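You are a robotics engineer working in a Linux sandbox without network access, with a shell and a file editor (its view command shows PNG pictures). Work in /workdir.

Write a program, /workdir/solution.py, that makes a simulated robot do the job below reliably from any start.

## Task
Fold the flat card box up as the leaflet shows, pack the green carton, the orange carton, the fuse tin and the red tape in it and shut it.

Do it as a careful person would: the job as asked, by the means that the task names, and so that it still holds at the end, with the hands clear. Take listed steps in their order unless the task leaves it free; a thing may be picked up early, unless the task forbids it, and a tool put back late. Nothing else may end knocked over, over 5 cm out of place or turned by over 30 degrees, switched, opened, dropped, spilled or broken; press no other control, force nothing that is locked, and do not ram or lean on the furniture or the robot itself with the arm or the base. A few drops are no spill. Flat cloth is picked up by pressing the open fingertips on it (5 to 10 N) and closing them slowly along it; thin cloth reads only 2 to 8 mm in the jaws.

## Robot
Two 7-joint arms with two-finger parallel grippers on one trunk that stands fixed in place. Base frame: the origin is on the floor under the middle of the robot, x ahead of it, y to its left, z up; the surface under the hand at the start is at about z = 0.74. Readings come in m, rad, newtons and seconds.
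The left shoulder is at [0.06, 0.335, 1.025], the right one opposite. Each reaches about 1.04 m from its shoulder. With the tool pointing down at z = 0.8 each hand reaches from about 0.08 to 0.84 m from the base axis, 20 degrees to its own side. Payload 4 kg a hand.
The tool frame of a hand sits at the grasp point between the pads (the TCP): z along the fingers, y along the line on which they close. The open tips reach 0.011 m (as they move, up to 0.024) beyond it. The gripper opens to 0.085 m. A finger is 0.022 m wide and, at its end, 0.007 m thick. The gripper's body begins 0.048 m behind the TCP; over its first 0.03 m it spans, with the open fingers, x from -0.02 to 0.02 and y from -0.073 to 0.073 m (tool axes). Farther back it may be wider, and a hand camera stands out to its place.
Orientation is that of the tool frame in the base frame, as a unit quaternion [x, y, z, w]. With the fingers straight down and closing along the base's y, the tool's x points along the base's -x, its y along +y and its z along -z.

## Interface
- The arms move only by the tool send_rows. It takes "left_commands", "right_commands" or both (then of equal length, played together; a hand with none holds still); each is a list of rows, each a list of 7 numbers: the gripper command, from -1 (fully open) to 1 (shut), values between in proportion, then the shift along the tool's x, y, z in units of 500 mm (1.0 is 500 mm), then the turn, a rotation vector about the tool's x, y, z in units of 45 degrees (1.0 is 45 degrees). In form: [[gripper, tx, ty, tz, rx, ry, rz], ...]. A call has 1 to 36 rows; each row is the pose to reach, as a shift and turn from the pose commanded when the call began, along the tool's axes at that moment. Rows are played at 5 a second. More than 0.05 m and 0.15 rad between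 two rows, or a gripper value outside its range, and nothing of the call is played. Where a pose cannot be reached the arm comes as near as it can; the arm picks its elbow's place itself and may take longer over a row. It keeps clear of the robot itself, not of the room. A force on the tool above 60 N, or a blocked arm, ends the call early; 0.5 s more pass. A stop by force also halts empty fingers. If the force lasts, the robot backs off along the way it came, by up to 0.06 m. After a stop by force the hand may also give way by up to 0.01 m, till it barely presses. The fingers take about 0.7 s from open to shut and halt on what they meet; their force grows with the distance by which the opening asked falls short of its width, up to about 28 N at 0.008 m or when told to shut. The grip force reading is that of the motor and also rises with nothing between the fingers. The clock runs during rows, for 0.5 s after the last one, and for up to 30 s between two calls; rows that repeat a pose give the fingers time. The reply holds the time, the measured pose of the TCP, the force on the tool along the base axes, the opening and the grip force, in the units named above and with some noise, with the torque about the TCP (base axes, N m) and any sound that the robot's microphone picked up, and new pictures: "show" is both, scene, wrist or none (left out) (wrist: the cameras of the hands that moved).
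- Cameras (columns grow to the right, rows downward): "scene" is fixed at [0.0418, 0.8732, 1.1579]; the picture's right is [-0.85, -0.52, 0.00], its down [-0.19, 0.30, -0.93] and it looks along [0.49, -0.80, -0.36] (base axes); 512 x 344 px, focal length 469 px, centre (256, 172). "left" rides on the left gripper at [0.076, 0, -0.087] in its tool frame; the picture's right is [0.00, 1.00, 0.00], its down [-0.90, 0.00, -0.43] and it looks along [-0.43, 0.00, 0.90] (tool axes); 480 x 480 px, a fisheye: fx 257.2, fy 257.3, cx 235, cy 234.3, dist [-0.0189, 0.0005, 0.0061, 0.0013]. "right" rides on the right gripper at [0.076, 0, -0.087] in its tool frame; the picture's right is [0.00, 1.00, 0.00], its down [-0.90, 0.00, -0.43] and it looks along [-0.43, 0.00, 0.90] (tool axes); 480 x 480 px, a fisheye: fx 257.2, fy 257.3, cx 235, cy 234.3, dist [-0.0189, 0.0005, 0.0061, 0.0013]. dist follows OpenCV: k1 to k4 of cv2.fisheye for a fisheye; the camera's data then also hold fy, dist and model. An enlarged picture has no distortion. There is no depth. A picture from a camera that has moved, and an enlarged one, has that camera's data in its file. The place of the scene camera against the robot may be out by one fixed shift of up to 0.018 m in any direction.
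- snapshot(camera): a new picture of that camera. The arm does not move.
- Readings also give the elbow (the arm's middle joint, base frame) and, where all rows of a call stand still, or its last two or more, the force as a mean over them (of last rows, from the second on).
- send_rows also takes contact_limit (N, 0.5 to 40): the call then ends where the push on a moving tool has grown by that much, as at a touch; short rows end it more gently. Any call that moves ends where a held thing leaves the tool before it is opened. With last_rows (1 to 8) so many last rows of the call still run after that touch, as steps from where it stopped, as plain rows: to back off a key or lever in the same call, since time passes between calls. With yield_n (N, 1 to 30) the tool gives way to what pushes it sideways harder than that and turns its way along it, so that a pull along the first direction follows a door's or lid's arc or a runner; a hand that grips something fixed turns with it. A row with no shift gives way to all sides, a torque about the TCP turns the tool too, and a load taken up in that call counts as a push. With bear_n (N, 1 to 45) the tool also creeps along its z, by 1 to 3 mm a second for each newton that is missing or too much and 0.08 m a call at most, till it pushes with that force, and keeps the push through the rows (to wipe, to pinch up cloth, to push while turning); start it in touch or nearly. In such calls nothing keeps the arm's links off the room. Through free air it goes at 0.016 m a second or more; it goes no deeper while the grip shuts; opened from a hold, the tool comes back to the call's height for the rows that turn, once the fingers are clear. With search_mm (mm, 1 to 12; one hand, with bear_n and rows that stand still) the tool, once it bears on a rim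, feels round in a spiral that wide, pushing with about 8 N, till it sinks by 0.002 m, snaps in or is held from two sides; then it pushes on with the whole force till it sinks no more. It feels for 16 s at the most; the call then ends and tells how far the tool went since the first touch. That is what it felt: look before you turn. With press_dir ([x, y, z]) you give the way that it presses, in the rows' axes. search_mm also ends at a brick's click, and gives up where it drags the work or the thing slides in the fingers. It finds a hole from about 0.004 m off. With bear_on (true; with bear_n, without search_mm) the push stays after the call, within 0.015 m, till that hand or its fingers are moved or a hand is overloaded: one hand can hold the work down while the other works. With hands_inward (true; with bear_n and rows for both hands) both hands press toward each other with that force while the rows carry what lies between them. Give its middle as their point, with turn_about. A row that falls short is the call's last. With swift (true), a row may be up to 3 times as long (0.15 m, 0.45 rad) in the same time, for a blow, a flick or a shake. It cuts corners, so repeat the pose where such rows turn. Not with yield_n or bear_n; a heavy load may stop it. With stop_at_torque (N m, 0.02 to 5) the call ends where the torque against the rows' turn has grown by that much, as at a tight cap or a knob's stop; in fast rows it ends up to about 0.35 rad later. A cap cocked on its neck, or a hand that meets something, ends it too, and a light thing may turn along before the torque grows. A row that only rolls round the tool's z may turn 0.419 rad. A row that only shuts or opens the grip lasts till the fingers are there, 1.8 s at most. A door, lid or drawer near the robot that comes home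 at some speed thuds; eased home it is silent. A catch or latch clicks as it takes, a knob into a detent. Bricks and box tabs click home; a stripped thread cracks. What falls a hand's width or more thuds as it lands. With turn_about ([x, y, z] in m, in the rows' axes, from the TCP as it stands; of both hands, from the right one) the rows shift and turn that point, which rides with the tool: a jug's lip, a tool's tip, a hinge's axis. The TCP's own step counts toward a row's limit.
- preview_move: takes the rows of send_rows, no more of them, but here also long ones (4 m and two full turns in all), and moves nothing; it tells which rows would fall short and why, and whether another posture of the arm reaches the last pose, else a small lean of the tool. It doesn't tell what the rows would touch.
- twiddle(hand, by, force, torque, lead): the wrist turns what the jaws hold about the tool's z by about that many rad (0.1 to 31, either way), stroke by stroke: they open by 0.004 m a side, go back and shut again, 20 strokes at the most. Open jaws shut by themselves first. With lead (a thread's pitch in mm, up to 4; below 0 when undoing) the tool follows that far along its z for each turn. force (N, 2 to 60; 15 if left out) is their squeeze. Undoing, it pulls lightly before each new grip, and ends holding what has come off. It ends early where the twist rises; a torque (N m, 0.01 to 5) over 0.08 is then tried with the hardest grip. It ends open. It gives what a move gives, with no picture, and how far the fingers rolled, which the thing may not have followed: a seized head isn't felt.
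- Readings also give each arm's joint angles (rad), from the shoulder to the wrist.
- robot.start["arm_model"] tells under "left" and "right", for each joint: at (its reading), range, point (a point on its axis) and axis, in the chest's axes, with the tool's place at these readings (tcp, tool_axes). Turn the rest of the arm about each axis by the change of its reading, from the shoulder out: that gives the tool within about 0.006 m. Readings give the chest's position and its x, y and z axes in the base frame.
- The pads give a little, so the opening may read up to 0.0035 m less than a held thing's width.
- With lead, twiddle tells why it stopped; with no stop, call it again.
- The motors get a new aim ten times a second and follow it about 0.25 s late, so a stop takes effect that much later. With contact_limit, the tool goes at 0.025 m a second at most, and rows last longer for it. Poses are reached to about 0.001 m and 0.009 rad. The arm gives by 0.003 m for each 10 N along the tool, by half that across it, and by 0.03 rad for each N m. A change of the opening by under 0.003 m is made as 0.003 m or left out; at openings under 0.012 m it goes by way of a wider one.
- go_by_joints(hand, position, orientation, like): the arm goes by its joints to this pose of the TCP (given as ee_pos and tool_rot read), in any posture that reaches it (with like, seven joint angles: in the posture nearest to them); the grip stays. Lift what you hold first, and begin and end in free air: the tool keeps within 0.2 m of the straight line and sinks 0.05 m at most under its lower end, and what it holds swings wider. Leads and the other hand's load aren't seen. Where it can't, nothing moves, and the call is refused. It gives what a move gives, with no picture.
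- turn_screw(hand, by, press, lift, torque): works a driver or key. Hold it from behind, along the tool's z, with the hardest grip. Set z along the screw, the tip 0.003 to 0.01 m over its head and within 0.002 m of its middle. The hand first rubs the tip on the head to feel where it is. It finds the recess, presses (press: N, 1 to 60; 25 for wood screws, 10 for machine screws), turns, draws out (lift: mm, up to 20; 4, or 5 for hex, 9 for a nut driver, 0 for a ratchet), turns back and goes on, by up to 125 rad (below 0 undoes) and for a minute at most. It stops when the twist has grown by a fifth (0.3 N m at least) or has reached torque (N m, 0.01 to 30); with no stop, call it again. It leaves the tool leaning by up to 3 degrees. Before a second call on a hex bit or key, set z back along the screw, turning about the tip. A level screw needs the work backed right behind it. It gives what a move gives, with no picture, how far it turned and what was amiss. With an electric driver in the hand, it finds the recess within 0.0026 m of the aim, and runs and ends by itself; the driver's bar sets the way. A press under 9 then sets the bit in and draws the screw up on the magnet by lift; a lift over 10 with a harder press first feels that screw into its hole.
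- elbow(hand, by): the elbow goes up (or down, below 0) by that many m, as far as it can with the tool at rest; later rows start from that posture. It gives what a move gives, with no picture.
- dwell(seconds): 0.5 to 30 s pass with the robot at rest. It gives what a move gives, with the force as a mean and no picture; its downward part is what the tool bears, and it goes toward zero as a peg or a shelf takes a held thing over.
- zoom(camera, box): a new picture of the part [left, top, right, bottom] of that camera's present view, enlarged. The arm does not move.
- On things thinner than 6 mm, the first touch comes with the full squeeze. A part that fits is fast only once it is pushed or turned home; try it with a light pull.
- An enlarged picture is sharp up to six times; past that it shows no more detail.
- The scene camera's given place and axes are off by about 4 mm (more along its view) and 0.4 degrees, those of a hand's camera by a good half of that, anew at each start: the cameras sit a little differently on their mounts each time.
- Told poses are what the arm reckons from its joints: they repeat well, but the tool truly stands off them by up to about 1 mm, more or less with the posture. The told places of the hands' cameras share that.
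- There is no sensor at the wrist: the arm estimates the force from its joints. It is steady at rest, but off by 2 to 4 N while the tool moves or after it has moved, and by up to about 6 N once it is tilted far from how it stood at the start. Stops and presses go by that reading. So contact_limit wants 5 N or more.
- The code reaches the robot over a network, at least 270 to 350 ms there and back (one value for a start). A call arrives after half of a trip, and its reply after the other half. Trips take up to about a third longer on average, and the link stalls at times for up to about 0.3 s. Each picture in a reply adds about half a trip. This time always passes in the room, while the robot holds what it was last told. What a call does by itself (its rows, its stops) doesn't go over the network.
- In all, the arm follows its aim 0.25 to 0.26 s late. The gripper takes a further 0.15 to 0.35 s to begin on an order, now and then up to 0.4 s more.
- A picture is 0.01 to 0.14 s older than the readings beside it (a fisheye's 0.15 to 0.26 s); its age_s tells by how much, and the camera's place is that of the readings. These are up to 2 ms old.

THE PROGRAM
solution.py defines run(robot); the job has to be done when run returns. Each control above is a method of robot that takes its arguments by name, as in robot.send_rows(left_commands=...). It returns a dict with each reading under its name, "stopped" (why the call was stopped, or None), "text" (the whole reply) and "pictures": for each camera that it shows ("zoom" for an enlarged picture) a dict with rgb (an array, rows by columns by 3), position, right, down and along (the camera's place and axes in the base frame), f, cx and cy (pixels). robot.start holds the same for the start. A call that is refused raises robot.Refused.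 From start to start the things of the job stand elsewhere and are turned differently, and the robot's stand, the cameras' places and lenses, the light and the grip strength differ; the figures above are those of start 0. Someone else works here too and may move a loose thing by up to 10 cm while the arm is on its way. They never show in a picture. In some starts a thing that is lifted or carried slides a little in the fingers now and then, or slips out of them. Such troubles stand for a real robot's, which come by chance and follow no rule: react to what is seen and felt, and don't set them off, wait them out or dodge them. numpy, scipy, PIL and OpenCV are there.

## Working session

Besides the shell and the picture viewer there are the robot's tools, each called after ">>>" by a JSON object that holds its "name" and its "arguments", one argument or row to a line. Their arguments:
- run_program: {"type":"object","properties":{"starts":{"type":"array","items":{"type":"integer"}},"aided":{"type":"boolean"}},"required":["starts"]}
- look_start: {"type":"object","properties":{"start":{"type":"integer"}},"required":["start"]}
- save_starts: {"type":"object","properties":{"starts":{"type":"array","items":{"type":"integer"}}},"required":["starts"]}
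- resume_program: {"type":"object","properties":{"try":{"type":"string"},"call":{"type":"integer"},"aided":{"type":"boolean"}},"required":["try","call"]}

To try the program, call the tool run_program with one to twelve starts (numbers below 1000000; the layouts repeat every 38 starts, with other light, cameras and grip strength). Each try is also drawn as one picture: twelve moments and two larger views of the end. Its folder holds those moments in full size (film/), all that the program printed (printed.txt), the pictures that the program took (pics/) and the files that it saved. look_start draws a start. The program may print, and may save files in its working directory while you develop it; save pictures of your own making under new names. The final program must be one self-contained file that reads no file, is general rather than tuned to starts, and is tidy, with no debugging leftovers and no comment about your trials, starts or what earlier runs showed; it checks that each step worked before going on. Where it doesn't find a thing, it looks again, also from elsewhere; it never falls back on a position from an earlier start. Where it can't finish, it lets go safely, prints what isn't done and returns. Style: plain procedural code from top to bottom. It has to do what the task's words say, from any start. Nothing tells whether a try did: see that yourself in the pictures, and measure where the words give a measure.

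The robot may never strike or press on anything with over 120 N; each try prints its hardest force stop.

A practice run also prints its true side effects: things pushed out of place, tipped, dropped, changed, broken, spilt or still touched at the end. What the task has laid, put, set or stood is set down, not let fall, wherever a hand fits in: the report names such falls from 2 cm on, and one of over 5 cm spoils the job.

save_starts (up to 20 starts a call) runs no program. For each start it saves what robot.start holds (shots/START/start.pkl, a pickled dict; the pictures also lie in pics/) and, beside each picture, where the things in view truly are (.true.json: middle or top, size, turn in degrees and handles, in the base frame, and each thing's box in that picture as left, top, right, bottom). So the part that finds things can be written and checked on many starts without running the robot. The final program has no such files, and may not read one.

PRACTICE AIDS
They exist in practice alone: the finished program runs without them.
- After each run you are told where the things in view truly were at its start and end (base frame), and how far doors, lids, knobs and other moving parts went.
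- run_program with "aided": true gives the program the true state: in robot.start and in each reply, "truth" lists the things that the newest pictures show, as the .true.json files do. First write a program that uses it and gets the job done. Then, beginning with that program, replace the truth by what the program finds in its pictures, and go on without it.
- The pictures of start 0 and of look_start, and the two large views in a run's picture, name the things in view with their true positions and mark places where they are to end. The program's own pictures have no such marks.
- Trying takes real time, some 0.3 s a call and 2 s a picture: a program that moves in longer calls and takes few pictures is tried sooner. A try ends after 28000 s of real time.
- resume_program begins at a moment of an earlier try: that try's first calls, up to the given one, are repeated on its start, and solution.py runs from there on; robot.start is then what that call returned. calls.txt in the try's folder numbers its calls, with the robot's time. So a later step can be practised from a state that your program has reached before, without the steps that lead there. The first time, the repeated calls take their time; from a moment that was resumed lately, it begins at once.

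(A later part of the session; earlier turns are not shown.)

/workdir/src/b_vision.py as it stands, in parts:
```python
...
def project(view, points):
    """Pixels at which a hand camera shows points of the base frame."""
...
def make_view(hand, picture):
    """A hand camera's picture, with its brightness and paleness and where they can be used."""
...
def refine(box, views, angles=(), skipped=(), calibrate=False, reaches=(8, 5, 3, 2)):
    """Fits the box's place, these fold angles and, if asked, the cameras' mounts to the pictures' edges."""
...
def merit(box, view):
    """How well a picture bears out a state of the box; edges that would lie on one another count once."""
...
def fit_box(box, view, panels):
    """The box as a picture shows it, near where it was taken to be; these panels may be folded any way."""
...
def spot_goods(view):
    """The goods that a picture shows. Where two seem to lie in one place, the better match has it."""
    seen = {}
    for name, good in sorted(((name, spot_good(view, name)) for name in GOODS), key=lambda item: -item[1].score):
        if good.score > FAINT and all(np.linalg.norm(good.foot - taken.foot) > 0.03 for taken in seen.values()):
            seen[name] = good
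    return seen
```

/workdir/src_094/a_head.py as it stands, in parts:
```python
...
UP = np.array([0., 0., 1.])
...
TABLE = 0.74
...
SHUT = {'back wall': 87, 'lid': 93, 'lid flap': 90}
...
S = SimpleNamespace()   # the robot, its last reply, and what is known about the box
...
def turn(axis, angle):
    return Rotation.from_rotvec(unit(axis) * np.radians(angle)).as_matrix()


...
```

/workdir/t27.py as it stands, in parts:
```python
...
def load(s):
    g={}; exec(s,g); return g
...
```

```bash
cd /workdir; cat src/f_pack.py src/g_run.py; cat dev.py; cat vt.py
```

```text
# ---------------------------------------------------------------- packing

def best_grip(name):
    """The hand's roll and the width across which to take one of the goods, and the room beside it for a finger."""
    good, (length, width, _) = S.goods[name], GOODS[name]['size']
    walls = [box_point(*(sign * np.array(point))) for sign in (-1, 1) for share in np.linspace(-1, 1, 25)
             for point in ((0.0965, 0.08 * share), (0.0965 * share, 0.08))]
    others = [near.foot + rim(key, near.size, [near.yaw])[0][0] for key, near in S.goods.items() if key != name]
    around = np.vstack([walls, *others])
    if 'carton' in name:
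        ways = [(good.yaw, width), (good.yaw + 90, length)]
    else:
        ways = [(roll, width) for roll in sorted(range(-75, 105, 15), key=abs)]
    grips = []
    for roll, across in ways:
        x, y, _ = abs((around - good.foot) @ turn(UP, roll)).T
        grips.append(((roll - 280) % 180 + 280, across, min(y[x < 0.016] - across / 2, default=1)))
    return max(grips, key=lambda grip: min(grip[2], 0.026))


def lower(aim, by):
    """Feels the right hand's way down to an aim and a little farther. Tells how high above the aim it touched."""
    move('right', shifted(aim, UP * by), step=0.015, rest=1, carrying=S.held is not None)
    move('right', shifted(aim, -UP * 0.012), step=0.004, contact_limit=6, carrying=S.held is not None)
    return measured('right')[0][2] - aim[0][2]


def take(name):
    """Grips one of the goods, lightly. Tells the width in the jaws and whether it is held end to end."""
    for _ in range(4):
        if name not in S.goods:
            find_good(name)
        foot, (roll, across, room) = S.goods[name].foot, best_grip(name)
        opening = across + np.clip(room - 0.01, 0.006, min(0.022, STROKE - across))
        axes = within_reach('right', foot, lean(level(roll), 0, level(roll)))
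        travel({'right': pose(foot + UP * 0.075, axes, opening)}, 0.09)
        move('right', pose(foot + UP * 0.075, axes, opening), rest=1)
        tuck_elbow()
        if name not in note_goods(take_view('right')):
            del S.goods[name]
        elif np.linalg.norm((S.goods[name].foot - foot)[:2]) < 0.012 and best_grip(name)[2] < room + 0.004:
            break
    else:
        raise Failed(f'the {name} does not stay in sight')
    good = S.goods.pop(name)
    if 'carton' in name:
        axes = turn(UP, (good.yaw - roll + 45) % 90 - 45) @ axes
    foot = np.array([*good.foot[:2], min(good.foot[2], TABLE + 0.008)])
    touch = lower(pose(foot, axes, opening), 0.045)
    require(touch + foot[2] < TABLE + 0.018, f'a finger came down on top of something at the {name}')
    length, width, height = GOODS[name]['size']
    for width in (across, height) if 'carton' in name and across == width else (across,):
        grasp = pose(foot + UP * (touch + 0.004), axes, width - SQUEEZE)
        move('right', (*grasp[:2], S.aim['right'][2]), grasp, rest=5)
        if abs(S.reply['right_width'] - width) < 0.6 * SQUEEZE:
            S.held = grasp
            return width, 'carton' in name and across == length
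    raise Failed(f'the fingers missed the {name}')


def still_held():
    return S.reply['right_width'] > (1 - S.held[2]) * STROKE / 2 + 0.35 * SQUEEZE


def carry_to(aim):
    travel({'right': aim}, 0.085, carrying=True, step=0.03, swing=0.1)
    require(still_held(), 'the thing slipped out of the fingers')


def release():
    opening, S.held = S.reply['right_width'] + 0.009, None
    set_jaws('right', opening)
    rise('right', 0.09)


def pack(name, effort):
    """Takes one of the goods from where it lies and sets it down at its place in the box."""
    def place():
        way = box_way(0, 1) if end_on or 'carton' not in name else box_way(1, 0)
        return pose(box_point(*GOODS[name]['place'], CARD + 0.004), lean(way, 0, way), width - SQUEEZE)

    width, end_on = take(name)
    carry_to(place())
    require(box_stayed('right'), 'the box has moved')
    require(lower(place(), 0.03) < 0.014, f'something is in the way of the {name}')
    release()


def is_in_box(name):
    """Whether one of the goods was last seen at its place, clear of the lid's flap and wings."""
    if name not in S.goods:
        return False
    good = S.goods[name]
    middle = ((good.foot - box_point(0, 0)) @ turn(UP, S.box['yaw']))[:2]
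    x, y, _ = rim(name, good.size, [good.yaw - S.box['yaw']])[0][0].T
    return (np.linalg.norm(middle - GOODS[name]['place']) < 0.016
            and max(abs(x + middle[0])) < 0.087 and max(abs(y + middle[1])) < 0.066)


def packed(name):
    note_goods(inspect('right'))
    if name not in S.goods:
        find_good(name)
    return is_in_box(name)


# ---------------------------------------------------------------- shutting

def behind_lid(wall, lid, tilt, depth):
    """The left fingertips on the outside of the lid, `depth` from its front crease."""
    back = box_way(0, 1)
    axes, normal = lean(back, tilt, back), rising(back, wall + lid - 90)
    point = (box_point(0, 0.0815, CARD / 2) + rising(back, wall) * 0.0445 + rising(back, wall + lid) * 0.152
             - rising(back, max(wall + lid, 90 - tilt)) * depth)
    point += normal * (CARD / 2 + 0.022 * max(0, -axes[:, 0] @ normal))
    return pose(point + axes[:, 0] * 0.011, axes)


def get_behind_lid(aim):
    outside = shifted(aim, box_way(0, 0.05))
    travel({'left': outside}, 0.2)
    move('left', outside, aim)


def on_flap(gape, flap, push):
    """The right fingertips on the outside of the flap of a lid that is `gape` degrees from shut."""
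    back = box_way(0, 1)
    axes = lean(-back, 25, box_way(1, 0))
    point = (box_point(0, 0.0815, 0.0459) + rising(back, 180 - gape) * 0.152 + rising(back, 180 - gape + flap) * 0.018
             + rising(back, 90 - gape + flap) * (CARD / 2 - push))
    return pose(point - jaw_way(axes, back) * 0.0065, axes)


def swing_lid():
    """The left hand swings the lid over, while the right keeps the box from sliding.

    A lid that is already bent is pushed next to its crease, or its wings would meet the ears.
    """
    def pushing(wall, lid):
        return behind_lid(wall, lid, 45 - lid / 9, 0.075 - 0.015 * (wall - 35) / 55 - 0.012 * lid / 90)

    back, now = box_way(0, 1), 180 - lid_gape()
    stop = pose(box_point(0, -0.089, 0.02), lean(-back, 35, box_way(1, 0)))
    travel({'right': shifted(stop, -back * 0.01)})
    move('right', shifted(stop, UP * 0.045 - back * 0.01), rest=1)
    require(not move('right', shifted(stop, -back * 0.01), step=0.01, contact_limit=10), 'the box is in the way')
    move('right', stop)
    if now < 60:
        get_behind_lid(behind_lid(now - 10, 0, 45, 0.025))
        move('left', *(pushing(a, 0) for a in np.linspace(35, 90, 10) if a > now - 20), step=0.025)
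        move('left', *(pushing(90, a) for a in np.linspace(0, 55, 10)), step=0.012)
    else:
        get_behind_lid(behind_lid(35, 45, 45, 0.127))
        move('left', *(behind_lid(a, 54, 45 - (a - 35) / 3, 0.127) for a in np.linspace(35, 92, 8)), step=0.008)
        move('left', behind_lid(90, 68, 22, 0.122), pushing(90, 68), step=0.008)
    move('right', shifted(stop, UP * 0.02 - back * 0.02), shifted(stop, UP * 0.04 - back * 0.06),
         shifted(stop, UP * 0.1 - back * 0.06))
    move('left', pushing(90, 68), step=0.01, rest=1)
    probe('lid68')


def tuck_flap(gape, flap):
    """Folds the flap in from this angle and draws it down inside the front wall."""
    move('right', *(on_flap(gape, flap + (103 - flap) * t, 0.001 + 0.01 * t) for t in np.linspace(0, 1, 8)),
         step=0.006, rest=1)
    probe('fold')
    move('right', *(on_flap(a, 103, 0.011) for a in np.linspace(gape, 8, 8)), step=0.006, rest=1)
    probe('tuck')
    move('right', on_flap(9, 103, -0.012), step=0.006)


def shut_lid(effort):
    """Leaflet step 8: the right hand tucks the flap in and pushes the lid down; the left backs the back wall."""
    back, gape, flap = box_way(0, 1), lid_gape(), 80
    backing = pose(box_point(0, 0.093, 0.034), lean(back, 25, back))
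    shut = pose(box_point(0, -0.055, 0.0495 - 0.001 * effort), lean(-back, 10, box_way(1, 0)))
    if gape > 20:
        swing_lid()
        gape, flap = 20, 56
        move('right', on_flap(22, 50, -0.03), on_flap(22, 50, 0), on_flap(21, flap, 0.001), step=0.015, rest=1)
        move('left', shifted(S.aim['left'], UP * 0.03 + back * 0.02))
    else:
        ready = on_flap(max(gape, 9), flap, -0.02)
        travel({'left': shifted(backing, back * 0.03), 'right': ready})
        move('right', ready)
    move('left', shifted(backing, back * 0.03 + UP * 0.06), shifted(backing, back * 0.03))
    move('left', backing, step=0.01)
    probe('backed')
    if gape > 8:
        tuck_flap(gape, flap)
    move('right', shifted(shut, UP * 0.05 - back * 0.035), shifted(shut, UP * 0.045))
    require(not move('right', shut, step=0.008, rest=2, contact_limit=14), 'the lid does not go down')
    move('left', shifted(backing, back * 0.03))


def lid_shut():
    """Looks from above, then from the front, where even a small gape shows."""
    S.box.update(SHUT)
    inspect('right', ['back wall'], 0, 0.22)
    if lid_gape() < 20:
        inspect('right', ['back wall'], -0.15, 0.09)
    return lid_gape() < 3


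# ---------------------------------------------------------------- the job

def let_go():
    """After a failure: puts back what is still held, frees the fingers and lifts both hands."""
    for hand in (S.last_hand, other(S.last_hand)):
        try:
            settle(hand)
            if hand == 'right' and S.held and still_held():
                carry_to(S.held)
                lower(S.held, 0.03)
                release()
            elif S.reply[hand + '_width'] > 0.0005:
                set_jaws(hand, min(S.reply[hand + '_width'] + 0.015, STROKE))
            rise(hand, 0.16, step=0.02)
        except Failed as failure:
            settle(hand)
            if hand == 'right' and 'blocked' in str(failure):
                tuck_elbow()
    S.held = None


def do(act, done, *what):
    """Tries a step, harder each time, until a look at the work shows it done."""
    effort, trouble = 0, 'it did not stay'
    for _ in range(8):
        try:
            place_box()
            act(*what, effort)
            effort = min(effort + 1, 2)
        except Failed as failure:
            trouble = failure
            let_go()
        if done(*what):
            return
    raise Failed(f'{act.__name__.replace("_", " ")} failed: {trouble}')


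def fold_box():
    for side in ('left', 'right') if box_point(-0.15, 0)[0] > 0.3 else ('right', 'left'):
        do(fold_side, side_stands, side)
    do(fold_ears, ears_in, 'back', 165, 72)
    do(fold_ears, ears_in, 'front', 165, 76)
    do(crease_front, front_creased)
    do(lock_front, front_locked)
    do(fold_ears, ears_in, 'back', 180, 88)
    do(fold_back, back_folded)
    for side in SIDES:
        do(fold_wing, wing_in, side)
    do(fold_flap, flap_creased)
    do(set_on_floor, on_floor)


def pack_goods():
    for name in [*GOODS, *GOODS]:
        if not is_in_box(name):
            do(pack, packed, name)
    require(all(map(is_in_box, GOODS)), 'not all of the goods lie in the box')


def run(robot):
    S.robot, S.reply, S.box, S.held, S.clicked, S.last_hand = robot, robot.start, None, None, False, 'right'
    S.aim, S.goods = {hand: (*measured(hand), -1.) for hand in HANDS}, {}
    undone = ['folding the box', 'packing the goods', 'shutting the lid']
    try:
        survey()
        fold_box()
        undone.pop(0)
        pack_goods()
        undone.pop(0)
        do(shut_lid, lid_shut)
        print('The box is folded, packed and shut.')
    except (Failed, robot.Refused) as trouble:
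        let_go()
        print(f'Not done: {", ".join(undone)} ({trouble}).')


# ======== development only
import pickle,time
D=SimpleNamespace(T={},now={},n=0,probe=False,tag='',calls=0,keep=True)
def log(*a):
    open('log.txt','a').write(' '.join(str(np.round(x,4)) if isinstance(x,(np.ndarray,float)) else str(x) for x in a)+'\n')
def absorb(r):
    if r.get('truth'): D.now={t['name'].replace('flat card box ',''):t for t in r['truth']}; D.T.update(D.now)
def true_box():
    T=D.now; b=D.T['flat card box']; x,y=b['centre'][:2]; yaw=b['yaw']
    if all(k in T for k in ('left side','right side','front wall','back wall')):
        p=[np.array(T[k]['pivot']) for k in ('left side','right side','front wall','back wall')]
        x,y=np.mean(p+[b['centre']],0)[:2]; e=unit(p[1]-p[0]); f=unit(p[3]-p[2]); yaw=np.degrees(np.arctan2(e[1]-f[0],e[0]+f[1]))
    rocked=int(b.get('tilt',0)>8)
    if rocked:
        lever=0.0815*(1-cos(b['tilt'])); x,y=b['centre'][0]+lever*sin(yaw),b['centre'][1]-lever*cos(yaw)
        if 'back wall' in T: x,y=T['back wall']['pivot'][0]+0.0815*sin(yaw),T['back wall']['pivot'][1]-0.0815*cos(yaw)
    return {**dict(x=x,y=y,yaw=yaw,**{k:D.T[k]['now'] if k in D.T else 0 for k in FLAT}),'on lid':rocked}
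def short(k): return ''.join(w[0] for w in k.split()).upper() if ' ' in k else k
def berr():
    t=true_box(); return 'e(%.1f,%.1f,%.1f)'%((S.box['x']-t['x'])*1e3,(S.box['y']-t['y'])*1e3,(S.box['yaw']-t['yaw']+180)%360-180)
def show(tag):
    b=true_box(); old=getattr(D,'shown',{}); D.shown=b
    log(tag,' '.join('%s=%.0f'%(short(k),b[k]) for k in FLAT if abs(b[k]-old.get(k,0))>1.5))
def probe(tag):
    if not D.probe: return
    S.robot.snapshot(camera='scene'); h=S.last_hand
    p,R=measured(h); q=(p+R[:,2]*0.024-box_point(0,0))@turn(UP,S.box['yaw'])*1e3
    show('   .%s%s F%s w%.1f tip%s'%(tag,berr(),np.round(S.reply[h+'_ft_force']).astype(int),S.reply[h+'_width']*1e3,np.round(q).astype(int)))
def take_view(hand):
    pic=S.robot.snapshot(camera=hand)['pictures'][hand]; D.n+=1
    if D.keep: pickle.dump(dict(hand=hand,pic=pic,truth=true_box(),T=D.T,seen=list(D.now),prior=S.box,tag=D.tag,mount=S.mount_error),open('look%03d.pkl'%D.n,'wb'))
    return make_view(hand,pic)
_fb=fit_box
def fit_box(box,view,panels):
    r=_fb(box,view,panels); D.sure.append('%.2f'%r[1]); return r
_lb=look_at_box
def look_at_box(hand,panels=()):
    D.sure=[]; v=_lb(hand,panels); t=true_box()
    names=[n for p in panels for n in states(S.box,p)[-1]]
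    log('  look%d'%D.n,hand[0],'/'.join(D.sure),berr() if v else 'NOT SEEN','(%.3f,%.3f,%.0f)'%(t['x'],t['y'],t['yaw']) if not panels else '',' '.join('%s%.0f/%.0f'%(short(k),S.box[k],t[k]) for k in names),'rock%d/%d'%(S.box['on lid'],t['on lid']) if S.box['on lid'] or t['on lid'] else '')
    return v
_sg=spot_goods
def spot_goods(view):
    seen=_sg(view); o=[]
    for k,g in seen.items():
        t=D.T.get(k)
        if t: e=(g.foot-(*t['centre'][:2],t['foot_top_z'][0]))*1e3; o.append('%s%.2f(%.0f,%.0f,%.0f%s)%s'%(k[0].upper(),g.score,*e,';%.0f'%((g.yaw-t['yaw']+90)%180-90) if 'carton' in k else '','' if k in D.now else '?'))
    log('  goods%d'%D.n,*o,*['%s-tilt%d'%(k[0].upper(),D.T[k]['tilt']) for k in GOODS if k in D.T and D.T[k]['tilt']>3]); return seen
_cal=calibrate
def calibrate():
    r=_cal(); log('cal',r,berr(),*[np.round(e,1).tolist() for e in S.mount_error.values()]); return r
_mh=move_hands
def move_hands(paths,**k):
    try: return _mh(paths,**k)
    finally:
        extra=[l for l in S.reply['text'].split('\n') if not l.startswith(('left_','right_','chest','clock')) and 'joints allow' not in l and 'stops so far' not in l and 'changed by as much' not in l and 'left the tool' not in l and l.strip() and not ('contact_limit' in k and 'stop' in l.lower())]
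        e=S.reply['right_elbow'][1]; q=[S.reply[h+'_joint angles'][6] for h in HANDS]
        if e<-0.385 or max(np.abs(q))>2.95: log('     elbow',e,q)
        if extra: log('     >',' | '.join(extra)[:200])
_te=tuck_elbow
def tuck_elbow():
    a=S.reply['right_joint angles'][2],S.reply['right_elbow'][1]; c=D.calls; _te()
    if D.calls>c: log('     tuck',a,'->',S.reply['right_joint angles'][2],S.reply['right_elbow'][1])
_lo=lower
def lower(aim,by):
    r=_lo(aim,by); log('   touch %.1f'%(r*1e3),'F',S.reply['right_ft_force'][2],'w%.1f f%.0f'%(S.reply['right_width']*1e3,S.reply['right_finger_force'])); return r
_tk=take
def take(name):
    r=_tk(name); log('   took',r[1] or '','w%.1f f%.0f'%(S.reply['right_width']*1e3,S.reply['right_finger_force']),'roll %.0f'%(heading(S.aim['right'][1][:,0])%360)); return r
_F=Failed.__init__
def _init(s,*a): log('  FAILED',*a,'call',D.calls); _F(s,*a)
Failed.__init__=_init
_do=do
def do(act,done,*what):
    D.tag=act.__name__; D.probe=D.probe or D.tag=='shut_lid'; log(act.__name__,*what,'call',D.calls)
    def done2(*w):
        r=done(*w)
        if not r: log('  NOT DONE call',D.calls)
        return r
    _do(act,done2,*what)
class Counter:
    def __init__(s,r): s.r=r; s.start=r.start; s.Refused=r.Refused; absorb(r.start)
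    def __getattr__(s,k):
        def f(**a):
            D.calls+=1; r=getattr(s.r,k)(**a); absorb(r); return r
        return f
_run=run
def run(robot):
    _run(Counter(robot)); show('end')
def resume(robot,calls,edge=-0.065,mount=None):
    D.calls=calls; robot=Counter(robot); S.robot=robot; S.goods_edge=edge; D.n=200; S.held=None; S.clicked=False; S.last_hand='right'; S.goods={}
    robot.snapshot(camera='scene'); S.reply=robot.dwell(seconds=0.5)
    S.aim={h:(*measured(h),1. if S.reply[h+'_width']<0.012 else float(np.clip(1-2*S.reply[h+'_width']/STROKE,-1,1))) for h in HANDS}
    S.mount_error={h:np.array(mount[k] if mount else np.zeros(6)) for k,h in enumerate(HANDS)}; S.box=true_box(); show('resume')
import pickle,json,time,sys,glob
exec(open('src/a_head.py').read()+open('src/b_vision.py').read())
from PIL import Image,ImageDraw
def shot(s):
    d=pickle.load(open(f'shots/{s}/start.pkl','rb')); T={}
    for c in ('scene','right','left'):
        t=json.load(open(f'shots/{s}/pics/000_{c}.true.json'))
        T.update({x['name'].replace('flat card box ',''):x for x in (t if isinstance(t,list) else t['things'])})
    return d,T
def true_box(T):
    b=T['flat card box']; x,y=b['centre'][:2]; yaw=b['yaw']
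    if all(k in T for k in ('left side','right side','front wall','back wall')):
        p=[np.array(T[k]['pivot']) for k in ('left side','right side','front wall','back wall')]
        x,y=np.mean(p+[b['centre']],0)[:2]; e=unit(p[1]-p[0]); f=unit(p[3]-p[2]); yaw=np.degrees(np.arctan2(e[1]-f[0],e[0]+f[1]))
    return dict(x=x,y=y,yaw=yaw,**{k:T[k]['now'] for k in PANELS if k in T and 'now' in T[k]})
def overlay(view,box,k=2):
    im=Image.fromarray(np.clip(view.rgb-8,0,255).astype(np.uint8)).resize((480*k,480*k),Image.BICUBIC); D=ImageDraw.Draw(im)
    px,seen=visible_edges(box,view); c=contrast(view,px[seen],[-1,0,1])[0].max(axis=1)
    for (a,b),v in zip(px[seen],c):
        D.line([*((a*.8+b*.2+.5)*k),*((a*.2+b*.8+.5)*k)],fill=(0,255,0) if v>.2 else (0,128,255) if v>.12 else (255,0,0))
    return im

def looks(run): return [pickle.load(open(f,'rb')) for f in sorted(glob.glob(f'runs/{run}/look*.pkl'))]
def sheet(ims,cols,out='m.png'):
    w,h=ims[0].size; M=Image.new('RGB',(w*cols,h*((len(ims)+cols-1)//cols)))
    for k,i in enumerate(ims): M.paste(i,((k%cols)*w,(k//cols)*h))
    M.save(out)
def calib(L):
    S.mount_error={h:np.zeros(6) for h in HANDS}
    views=[make_view(l['hand'],l['pic']) for l in L if l['tag']=='cal']; t=L[0]['truth']
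    b=refine(dict(t,x=t['x']+.003,y=t['y']-.003),views,calibrate=True)
    return b,t,views
def err(b,t): return '%.1f,%.1f,%.1f'%((b['x']-t['x'])*1e3,(b['y']-t['y'])*1e3,b['yaw']-t['yaw'])
RUNS=['036_start0','038_start13','038_start17','038_start33']
```

```bash
cd /workdir; cat > t31.py <<'E'
from vt import *
import os
rows=[]
for f in sorted(glob.glob('runs/*/look*.pkl')):
    run=f.split('/')[1]
    if int(run[:3])<45: continue
    l=pickle.load(open(f,'rb'))
    if l['tag']!='shut_lid': continue
    pos=np.array(l['pic']['position']); t=l['truth']
    rows.append(l|dict(f=f))
    rel=(pos-(t['x'],t['y'],TABLE))@turn(UP,t['yaw'])
    print(f[5:],l['hand'][0],np.round(rel,2),'prior',round(l['prior']['back wall']),round(l['prior']['lid']),'true',round(t['back wall']),round(t['lid']),round(t['lid flap']))
pickle.dump(rows,open('lid_set.pkl','wb'))
E
python3 t31.py > /tmp/t31.txt; wc -l /tmp/t31.txt; awk '{print}' /tmp/t31.txt | grep -v "true 8[5-9] 9[1-6]" | head -80
```

```text
192 /tmp/t31.txt
045_start30/look049.pkl r [ 0.   -0.03  0.32] prior 31 0 true 86 81 88
045_start30/look050.pkl r [ 0.   -0.04  0.32] prior 89 79 true 86 81 88
045_start30/look051.pkl r [ 0.   -0.04  0.32] prior 89 79 true 86 81 88
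045_start30/look052.pkl r [ 0.   -0.04  0.32] prior 89 79 true 86 81 88
045_start30/look053.pkl r [ 0.   -0.04  0.32] prior 89 79 true 86 81 88
050_start30/look201.pkl r [ 0.   -0.04  0.32] prior 87 93 true 86 81 88
050_start30/look202.pkl r [ 0.01 -0.19  0.21] prior 87 81 true 86 81 88
071_start770/look050.pkl r [ 0.   -0.02  0.32] prior 87 93 true 53 55 27
071_start770/look051.pkl r [0.01 0.04 0.32] prior 87 93 true 42 44 26
071_start770/look052.pkl r [-0.03 -0.01  0.32] prior 87 93 true 48 52 54
071_start770/look053.pkl r [ 0.08 -0.08  0.22] prior 46 55 true 48 54 54
071_start770/look054.pkl r [-0.   -0.04  0.25] prior 46 55 true 47 52 54
071_start770/look055.pkl r [0.   0.02 0.32] prior 87 93 true 42 46 55
071_start770/look056.pkl r [ 0.08 -0.08  0.22] prior 46 41 true 42 53 60
071_start770/look057.pkl r [ 0.   -0.04  0.25] prior 46 41 true 43 53 60
071_start770/look058.pkl r [0.   0.03 0.32] prior 87 93 true 40 45 55
071_start770/look059.pkl r [ 0.08 -0.09  0.22] prior 46 40 true 40 53 63
071_start770/look060.pkl r [-0.   -0.04  0.32] prior 87 93 true 43 53 63
080_start2110/look049.pkl r [ 0.   -0.02  0.34] prior 87 93 true 53 55 30
080_start2110/look050.pkl r [ 0.08 -0.07  0.35] prior 78 34 true 53 55 30
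080_start2110/look051.pkl r [-0.   -0.04  0.34] prior 87 93 true 53 55 30
080_start2110/look052.pkl r [ 0.08 -0.08  0.35] prior 46 63 true 53 55 30
080_start2110/look053.pkl r [ 0.   -0.04  0.35] prior 46 63 true 52 55 30
080_start2110/look054.pkl r [-0.   -0.01  0.34] prior 87 93 true 53 56 24
080_start2110/look055.pkl r [-0.   -0.01  0.37] prior 87 93 true 53 56 24
080_start2110/look056.pkl r [-0.   -0.19  0.21] prior 87 92 true 53 56 24
080_start2110/look057.pkl r [ 0.   -0.01  0.34] prior 87 93 true 51 54 24
080_start2110/look058.pkl r [ 0.08 -0.08  0.35] prior 46 64 true 51 54 24
080_start2110/look059.pkl r [-0.   -0.04  0.35] prior 46 64 true 50 54 24
080_start2110/look060.pkl r [-0.   -0.01  0.34] prior 87 93 true 53 57 19
080_start2110/look061.pkl r [-0.   -0.18  0.21] prior 87 92 true 53 56 24
080_start2110/look062.pkl r [ 0.   -0.01  0.34] prior 87 93 true 50 54 24
```

View /workdir/lid_094.png

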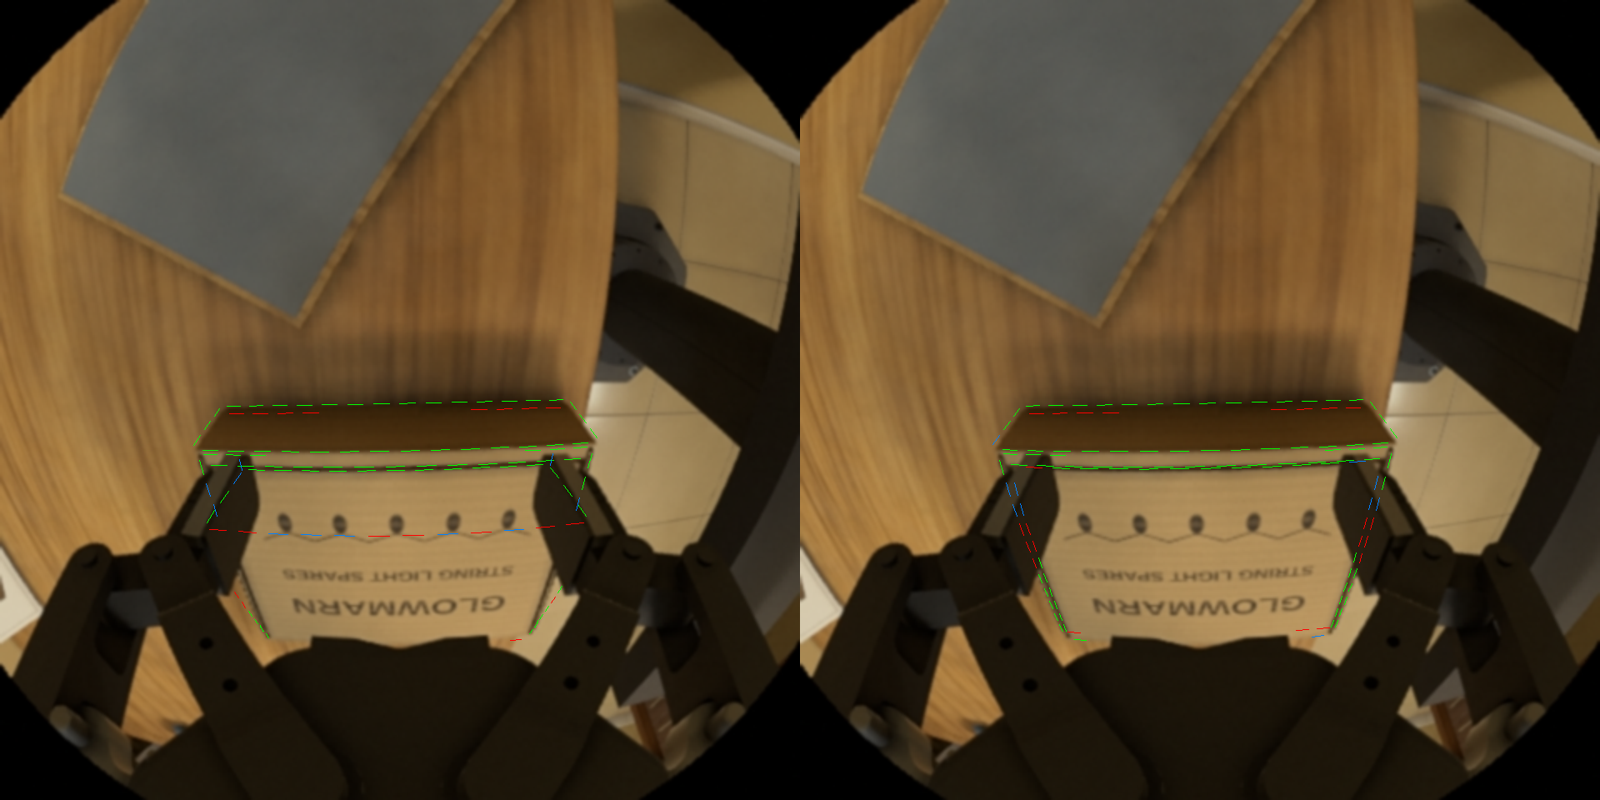

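```bash
cd /workdir; cat > t32.py <<'E'
from vt import *
from multiprocessing import Pool
R=[l for l in pickle.load(open('lid_set.pkl','rb')) if l['prior']['back wall']==87 and l['prior']['lid']>70]
def gape(b): return 180-b['back wall']-b['lid']
def masked(v):
    # open fingers in the camera's own frame
    m=np.ones((480,480),np.float32)
    cam=np.array([0.076,0,-0.087]); ax=np.column_stack([(0,1,0),(-0.9,0,-0.43),(-0.43,0,0.9)])
    w=SimpleNamespace(position=cam,axes=ax,dist=v.dist,centre=v.centre,focus=v.focus)
    for s in (-1,1):
        pts=np.array([(x,s*y,z) for x in (-0.013,0.013) for y in (0.040,0.056) for z in (-0.045,0.013)])
        cv2.fillConvexPoly(m,cv2.convexHull(np.int32(project(w,pts))),0)
    v.clear=v.clear*m
    return v
def one(l):
    S.mount_error=l['mount']; out=[]
    for k in range(2):
        v=make_view(l['hand'],l['pic'])
        if k: masked(v)
        p={**l['prior'],'on lid':0}
        b,s=fit_box(p,v,['back wall'])
        sh=refine({**b,**SHUT},[v],reaches=(5,3,2))
        out.append((b['back wall'],b['lid'],s,merit(b,v)-merit(sh,v)))
    return out
if __name__=='__main__':
    with Pool(8) as P: res=P.map(one,R)
    for kind,sel in (('top',lambda z:z>0.27),('front',lambda z:z<=0.27)):
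        n=0;bad=[0,0]
        for l,o in zip(R,res):
            if not sel(l['pic']['position'][2]-TABLE): continue
            n+=1; t=gape(l['truth']); lim=20 if kind=='top' else 3
            wrong=[(180-a-b<lim)!=(t<lim) for a,b,_,_ in o]
            for k in range(2): bad[k]+=wrong[k]
            if any(wrong) or t>3: print(kind,l['f'][5:],'true %.0f/%.0f'%(l['truth']['back wall'],l['truth']['lid']),*['%.0f/%.0f s%.2f d%.1f%s'%(*x,' X' if w else '') for x,w in zip(o,wrong)],sep=' | ')
        print(kind,n,bad)
E
nproc; time python3 t32.py
```

```text
2
top | 050_start30/look201.pkl | true 86/81 | 87/81 s0.62 d7.6 | 87/81 s0.62 d7.6
top | 071_start770/look050.pkl | true 53/55 | 46/71 s0.69 d8.3 | 46/71 s0.69 d8.3
top | 071_start770/look051.pkl | true 42/44 | 87/94 s0.27 d0.5 X | 87/94 s0.27 d0.5 X
top | 071_start770/look052.pkl | true 48/52 | 78/73 s0.26 d8.0 | 78/73 s0.26 d8.0
top | 071_start770/look055.pkl | true 42/46 | 62/56 s0.49 d15.2 | 62/56 s0.46 d10.8
top | 071_start770/look058.pkl | true 40/45 | 54/62 s0.49 d15.8 | 54/62 s0.47 d14.0
top | 071_start770/look060.pkl | true 43/53 | 46/48 s0.74 d13.0 | 46/51 s0.74 d13.0
top | 080_start2110/look049.pkl | true 53/55 | 78/34 s0.74 d7.1 | 78/34 s0.74 d7.1
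top | 080_start2110/look051.pkl | true 53/55 | 46/63 s0.80 d7.3 | 54/50 s0.80 d8.4
top | 080_start2110/look054.pkl | true 53/56 | 87/80 s0.39 d3.2 X | 87/80 s0.39 d3.2 X
top | 080_start2110/look055.pkl | true 53/56 | 70/53 s0.35 d12.1 | 70/53 s0.35 d12.1
top | 080_start2110/look057.pkl | true 51/54 | 46/64 s0.83 d7.6 | 46/64 s0.83 d7.6
top | 080_start2110/look060.pkl | true 53/57 | 87/92 s0.81 d-4.4 X | 87/92 s0.81 d-4.4 X
top | 080_start2110/look062.pkl | true 50/54 | 46/67 s0.65 d-5.0 | 46/67 s0.65 d-5.0
top 92 [np.int64(3), np.int64(3)]
front | 050_start30/look202.pkl | true 86/81 | 87/79 s0.88 d14.6 | 87/79 s0.89 d11.0
front | 056_start47/look051.pkl | true 87/93 | 87/94 s0.82 d-4.0 | 78/90 s0.79 d-5.9 X
front | 056_start50/look048.pkl | true 87/93 | 87/93 s0.77 d1.1 | 78/90 s0.76 d-0.3 X
front | 063_start26/look055.pkl | true 87/93 | 87/95 s0.88 d-3.0 | 78/90 s0.78 d-1.1 X
front | 066_start0/look049.pkl | true 87/93 | 78/90 s0.77 d2.0 X | 87/93 s0.80 d-0.0
front | 066_start0/look051.pkl | true 87/94 | 78/90 s0.78 d-3.5 X | 87/94 s0.81 d-5.3
front | 066_start37/look048.pkl | true 87/92 | 87/95 s0.87 d-4.8 | 78/90 s0.79 d-4.4 X
front | 080_start198/look049.pkl | true 87/92 | 78/90 s0.79 d-5.3 X | 78/90 s0.80 d-5.7 X
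front | 080_start2110/look056.pkl | true 53/56 | 70/96 s0.76 d-0.4 | 70/95 s0.72 d4.6
front | 080_start2110/look061.pkl | true 53/56 | 70/92 s0.80 d8.6 | 46/62 s0.83 d5.2
front | 080_start2579/look050.pkl | true 87/92 | 78/90 s0.79 d-5.2 X | 87/95 s0.83 d-3.7
front | 080_start2801/look059.pkl | true 87/92 | 78/90 s0.79 d-7.9 X | 87/95 s0.87 d-4.0
front | 084_start3230/look051.pkl | true 87/93 | 78/90 s0.78 d0.5 X | 87/95 s0.85 d-3.9
front | 094_start29/look049.pkl | true 87/92 | 78/89 s0.83 d-2.2 X | 78/90 s0.82 d-4.0 X
front | 094_start35/look049.pkl | true 87/92 | 78/90 s0.77 d-4.6 X | 87/95 s0.82 d-4.5
front | 094_start35/look051.pkl | true 87/94 | 78/90 s0.79 d-3.8 X | 87/94 s0.82 d-5.3
front | 094_start35/look053.pkl | true 87/94 | 78/90 s0.79 d-3.6 X | 87/94 s0.83 d-5.6
front | 094_start35/look055.pkl | true 87/94 | 78/90 s0.78 d-4.1 X | 87/94 s0.83 d-5.2
front 81 [np.int64(11), np.int64(6)]
real	5m25.830s
user	10m42.600s
sys	0m1.422s
```

```bash
cd /workdir; cat > t33.py <<'E'
from vt import *
import vt
from multiprocessing import Pool
R=[l for l in pickle.load(open('lid_set.pkl','rb')) if l['prior']['back wall']==87 and l['prior']['lid']>70]
def gape(b): return 180-b['back wall']-b['lid']
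_st=vt.states
def st(box,name):
    if name=='lid': return [{name:a,'lid flap':90 if a>78 else 52} for a in range(51,96,2)]
    return _st(box,name)
vt.states=st
def one(l):
    S.mount_error=l['mount']; v=make_view(l['hand'],l['pic'])
    if l['pic']['position'][2]-TABLE>0.27:
        return sorted([(round(float(g.score),2),k[0]) for k,g in spot_goods(v).items()])[::-1]
    b,s=fit_box({**l['prior'],'on lid':0},v,['lid'])
    return b['lid'],s
if __name__=='__main__':
    with Pool(2) as P: res=P.map(one,R)
    tops=[(l,o) for l,o in zip(R,res) if l['pic']['position'][2]-TABLE>0.27]
    print('shut: best goods scores',sorted([o[0] for l,o in tops if gape(l['truth'])<20 and o])[::-1][:12],len(tops))
    for l,o in tops:
        if gape(l['truth'])>=20: print(l['f'][5:],round(gape(l['truth'])),o)
    fr=[(l,o) for l,o in zip(R,res) if l['pic']['position'][2]-TABLE<=0.27]
    e=[o[0]-l['truth']['lid'] for l,o in fr if gape(l['truth'])<3]
    print('front shut',len(e),'lid err',np.round(np.sort(e),1)); print('min lid',min(o[0] for l,o in fr if gape(l['truth'])<3),'min sure',min(o[1] for l,o in fr if gape(l['truth'])<3))
    for l,o in fr:
        if gape(l['truth'])>=3: print(l['f'][5:],round(l['truth']['back wall']),round(l['truth']['lid']),o)
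E
time python3 t33.py
```

```text
shut: best goods scores [] 92
071_start770/look050.pkl 72 [(0.93, 'r'), (0.92, 'f'), (0.81, 'o'), (0.8, 'g')]
071_start770/look051.pkl 94 [(0.97, 'g'), (0.93, 'f'), (0.89, 'o'), (0.84, 'r')]
071_start770/look052.pkl 80 [(0.95, 'f'), (0.88, 'r'), (0.88, 'o'), (0.86, 'g')]
071_start770/look055.pkl 92 [(0.96, 'g'), (0.94, 'f'), (0.9, 'o'), (0.87, 'r')]
071_start770/look058.pkl 94 [(0.98, 'g'), (0.94, 'f'), (0.88, 'o'), (0.82, 'r')]
071_start770/look060.pkl 84 [(0.92, 'f'), (0.86, 'g'), (0.85, 'r'), (0.83, 'o')]
080_start2110/look049.pkl 72 [(0.92, 'f'), (0.9, 'r'), (0.87, 'o'), (0.85, 'g')]
080_start2110/look051.pkl 72 [(0.92, 'f'), (0.87, 'r'), (0.85, 'o'), (0.79, 'g')]
080_start2110/look054.pkl 70 [(0.91, 'f'), (0.89, 'r'), (0.86, 'o'), (0.83, 'g')]
080_start2110/look055.pkl 70 [(0.9, 'f'), (0.87, 'r'), (0.86, 'o'), (0.83, 'g')]
080_start2110/look057.pkl 75 [(0.92, 'f'), (0.89, 'r'), (0.89, 'o'), (0.86, 'g')]
080_start2110/look060.pkl 70 [(0.91, 'r'), (0.91, 'f'), (0.86, 'o'), (0.79, 'g')]
080_start2110/look062.pkl 76 [(0.94, 'f'), (0.9, 'r'), (0.87, 'o'), (0.83, 'g')]
front shut 78 lid err [-0.2 -0.2 -0.2 -0.1 -0.1 -0.1 -0.1 -0.  -0.   0.   0.1  0.2  0.3  0.3
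  0.3  0.3  0.3  0.4  0.4  0.4  0.4  0.5  0.6  0.6  1.7  1.7  1.8  1.8
  1.8  1.8  1.8  1.8  1.9  1.9  1.9  1.9  1.9  1.9  1.9  2.   2.   2.
  2.   2.   2.   2.   2.   2.   2.   2.   2.   2.   2.   2.1  2.1  2.1
  2.1  2.1  2.1  2.1  2.1  2.1  2.1  2.1  2.2  2.2  2.2  2.2  2.2  2.2
  2.2  2.3  2.3  2.3  2.3  2.4  2.4  2.6]
min lid 92.82424105538855 min sure 0.7519012
050_start30/look202.pkl 86 81 (np.float64(79.35712197541642), np.float32(0.88436514))
080_start2110/look056.pkl 53 56 (np.float64(73.18951283927466), np.float32(0.74018764))
080_start2110/look061.pkl 53 56 (np.float64(73.31052157957954), np.float32(0.7641766))
real	1m8.113s
user	2m10.170s
sys	0m2.051s
```

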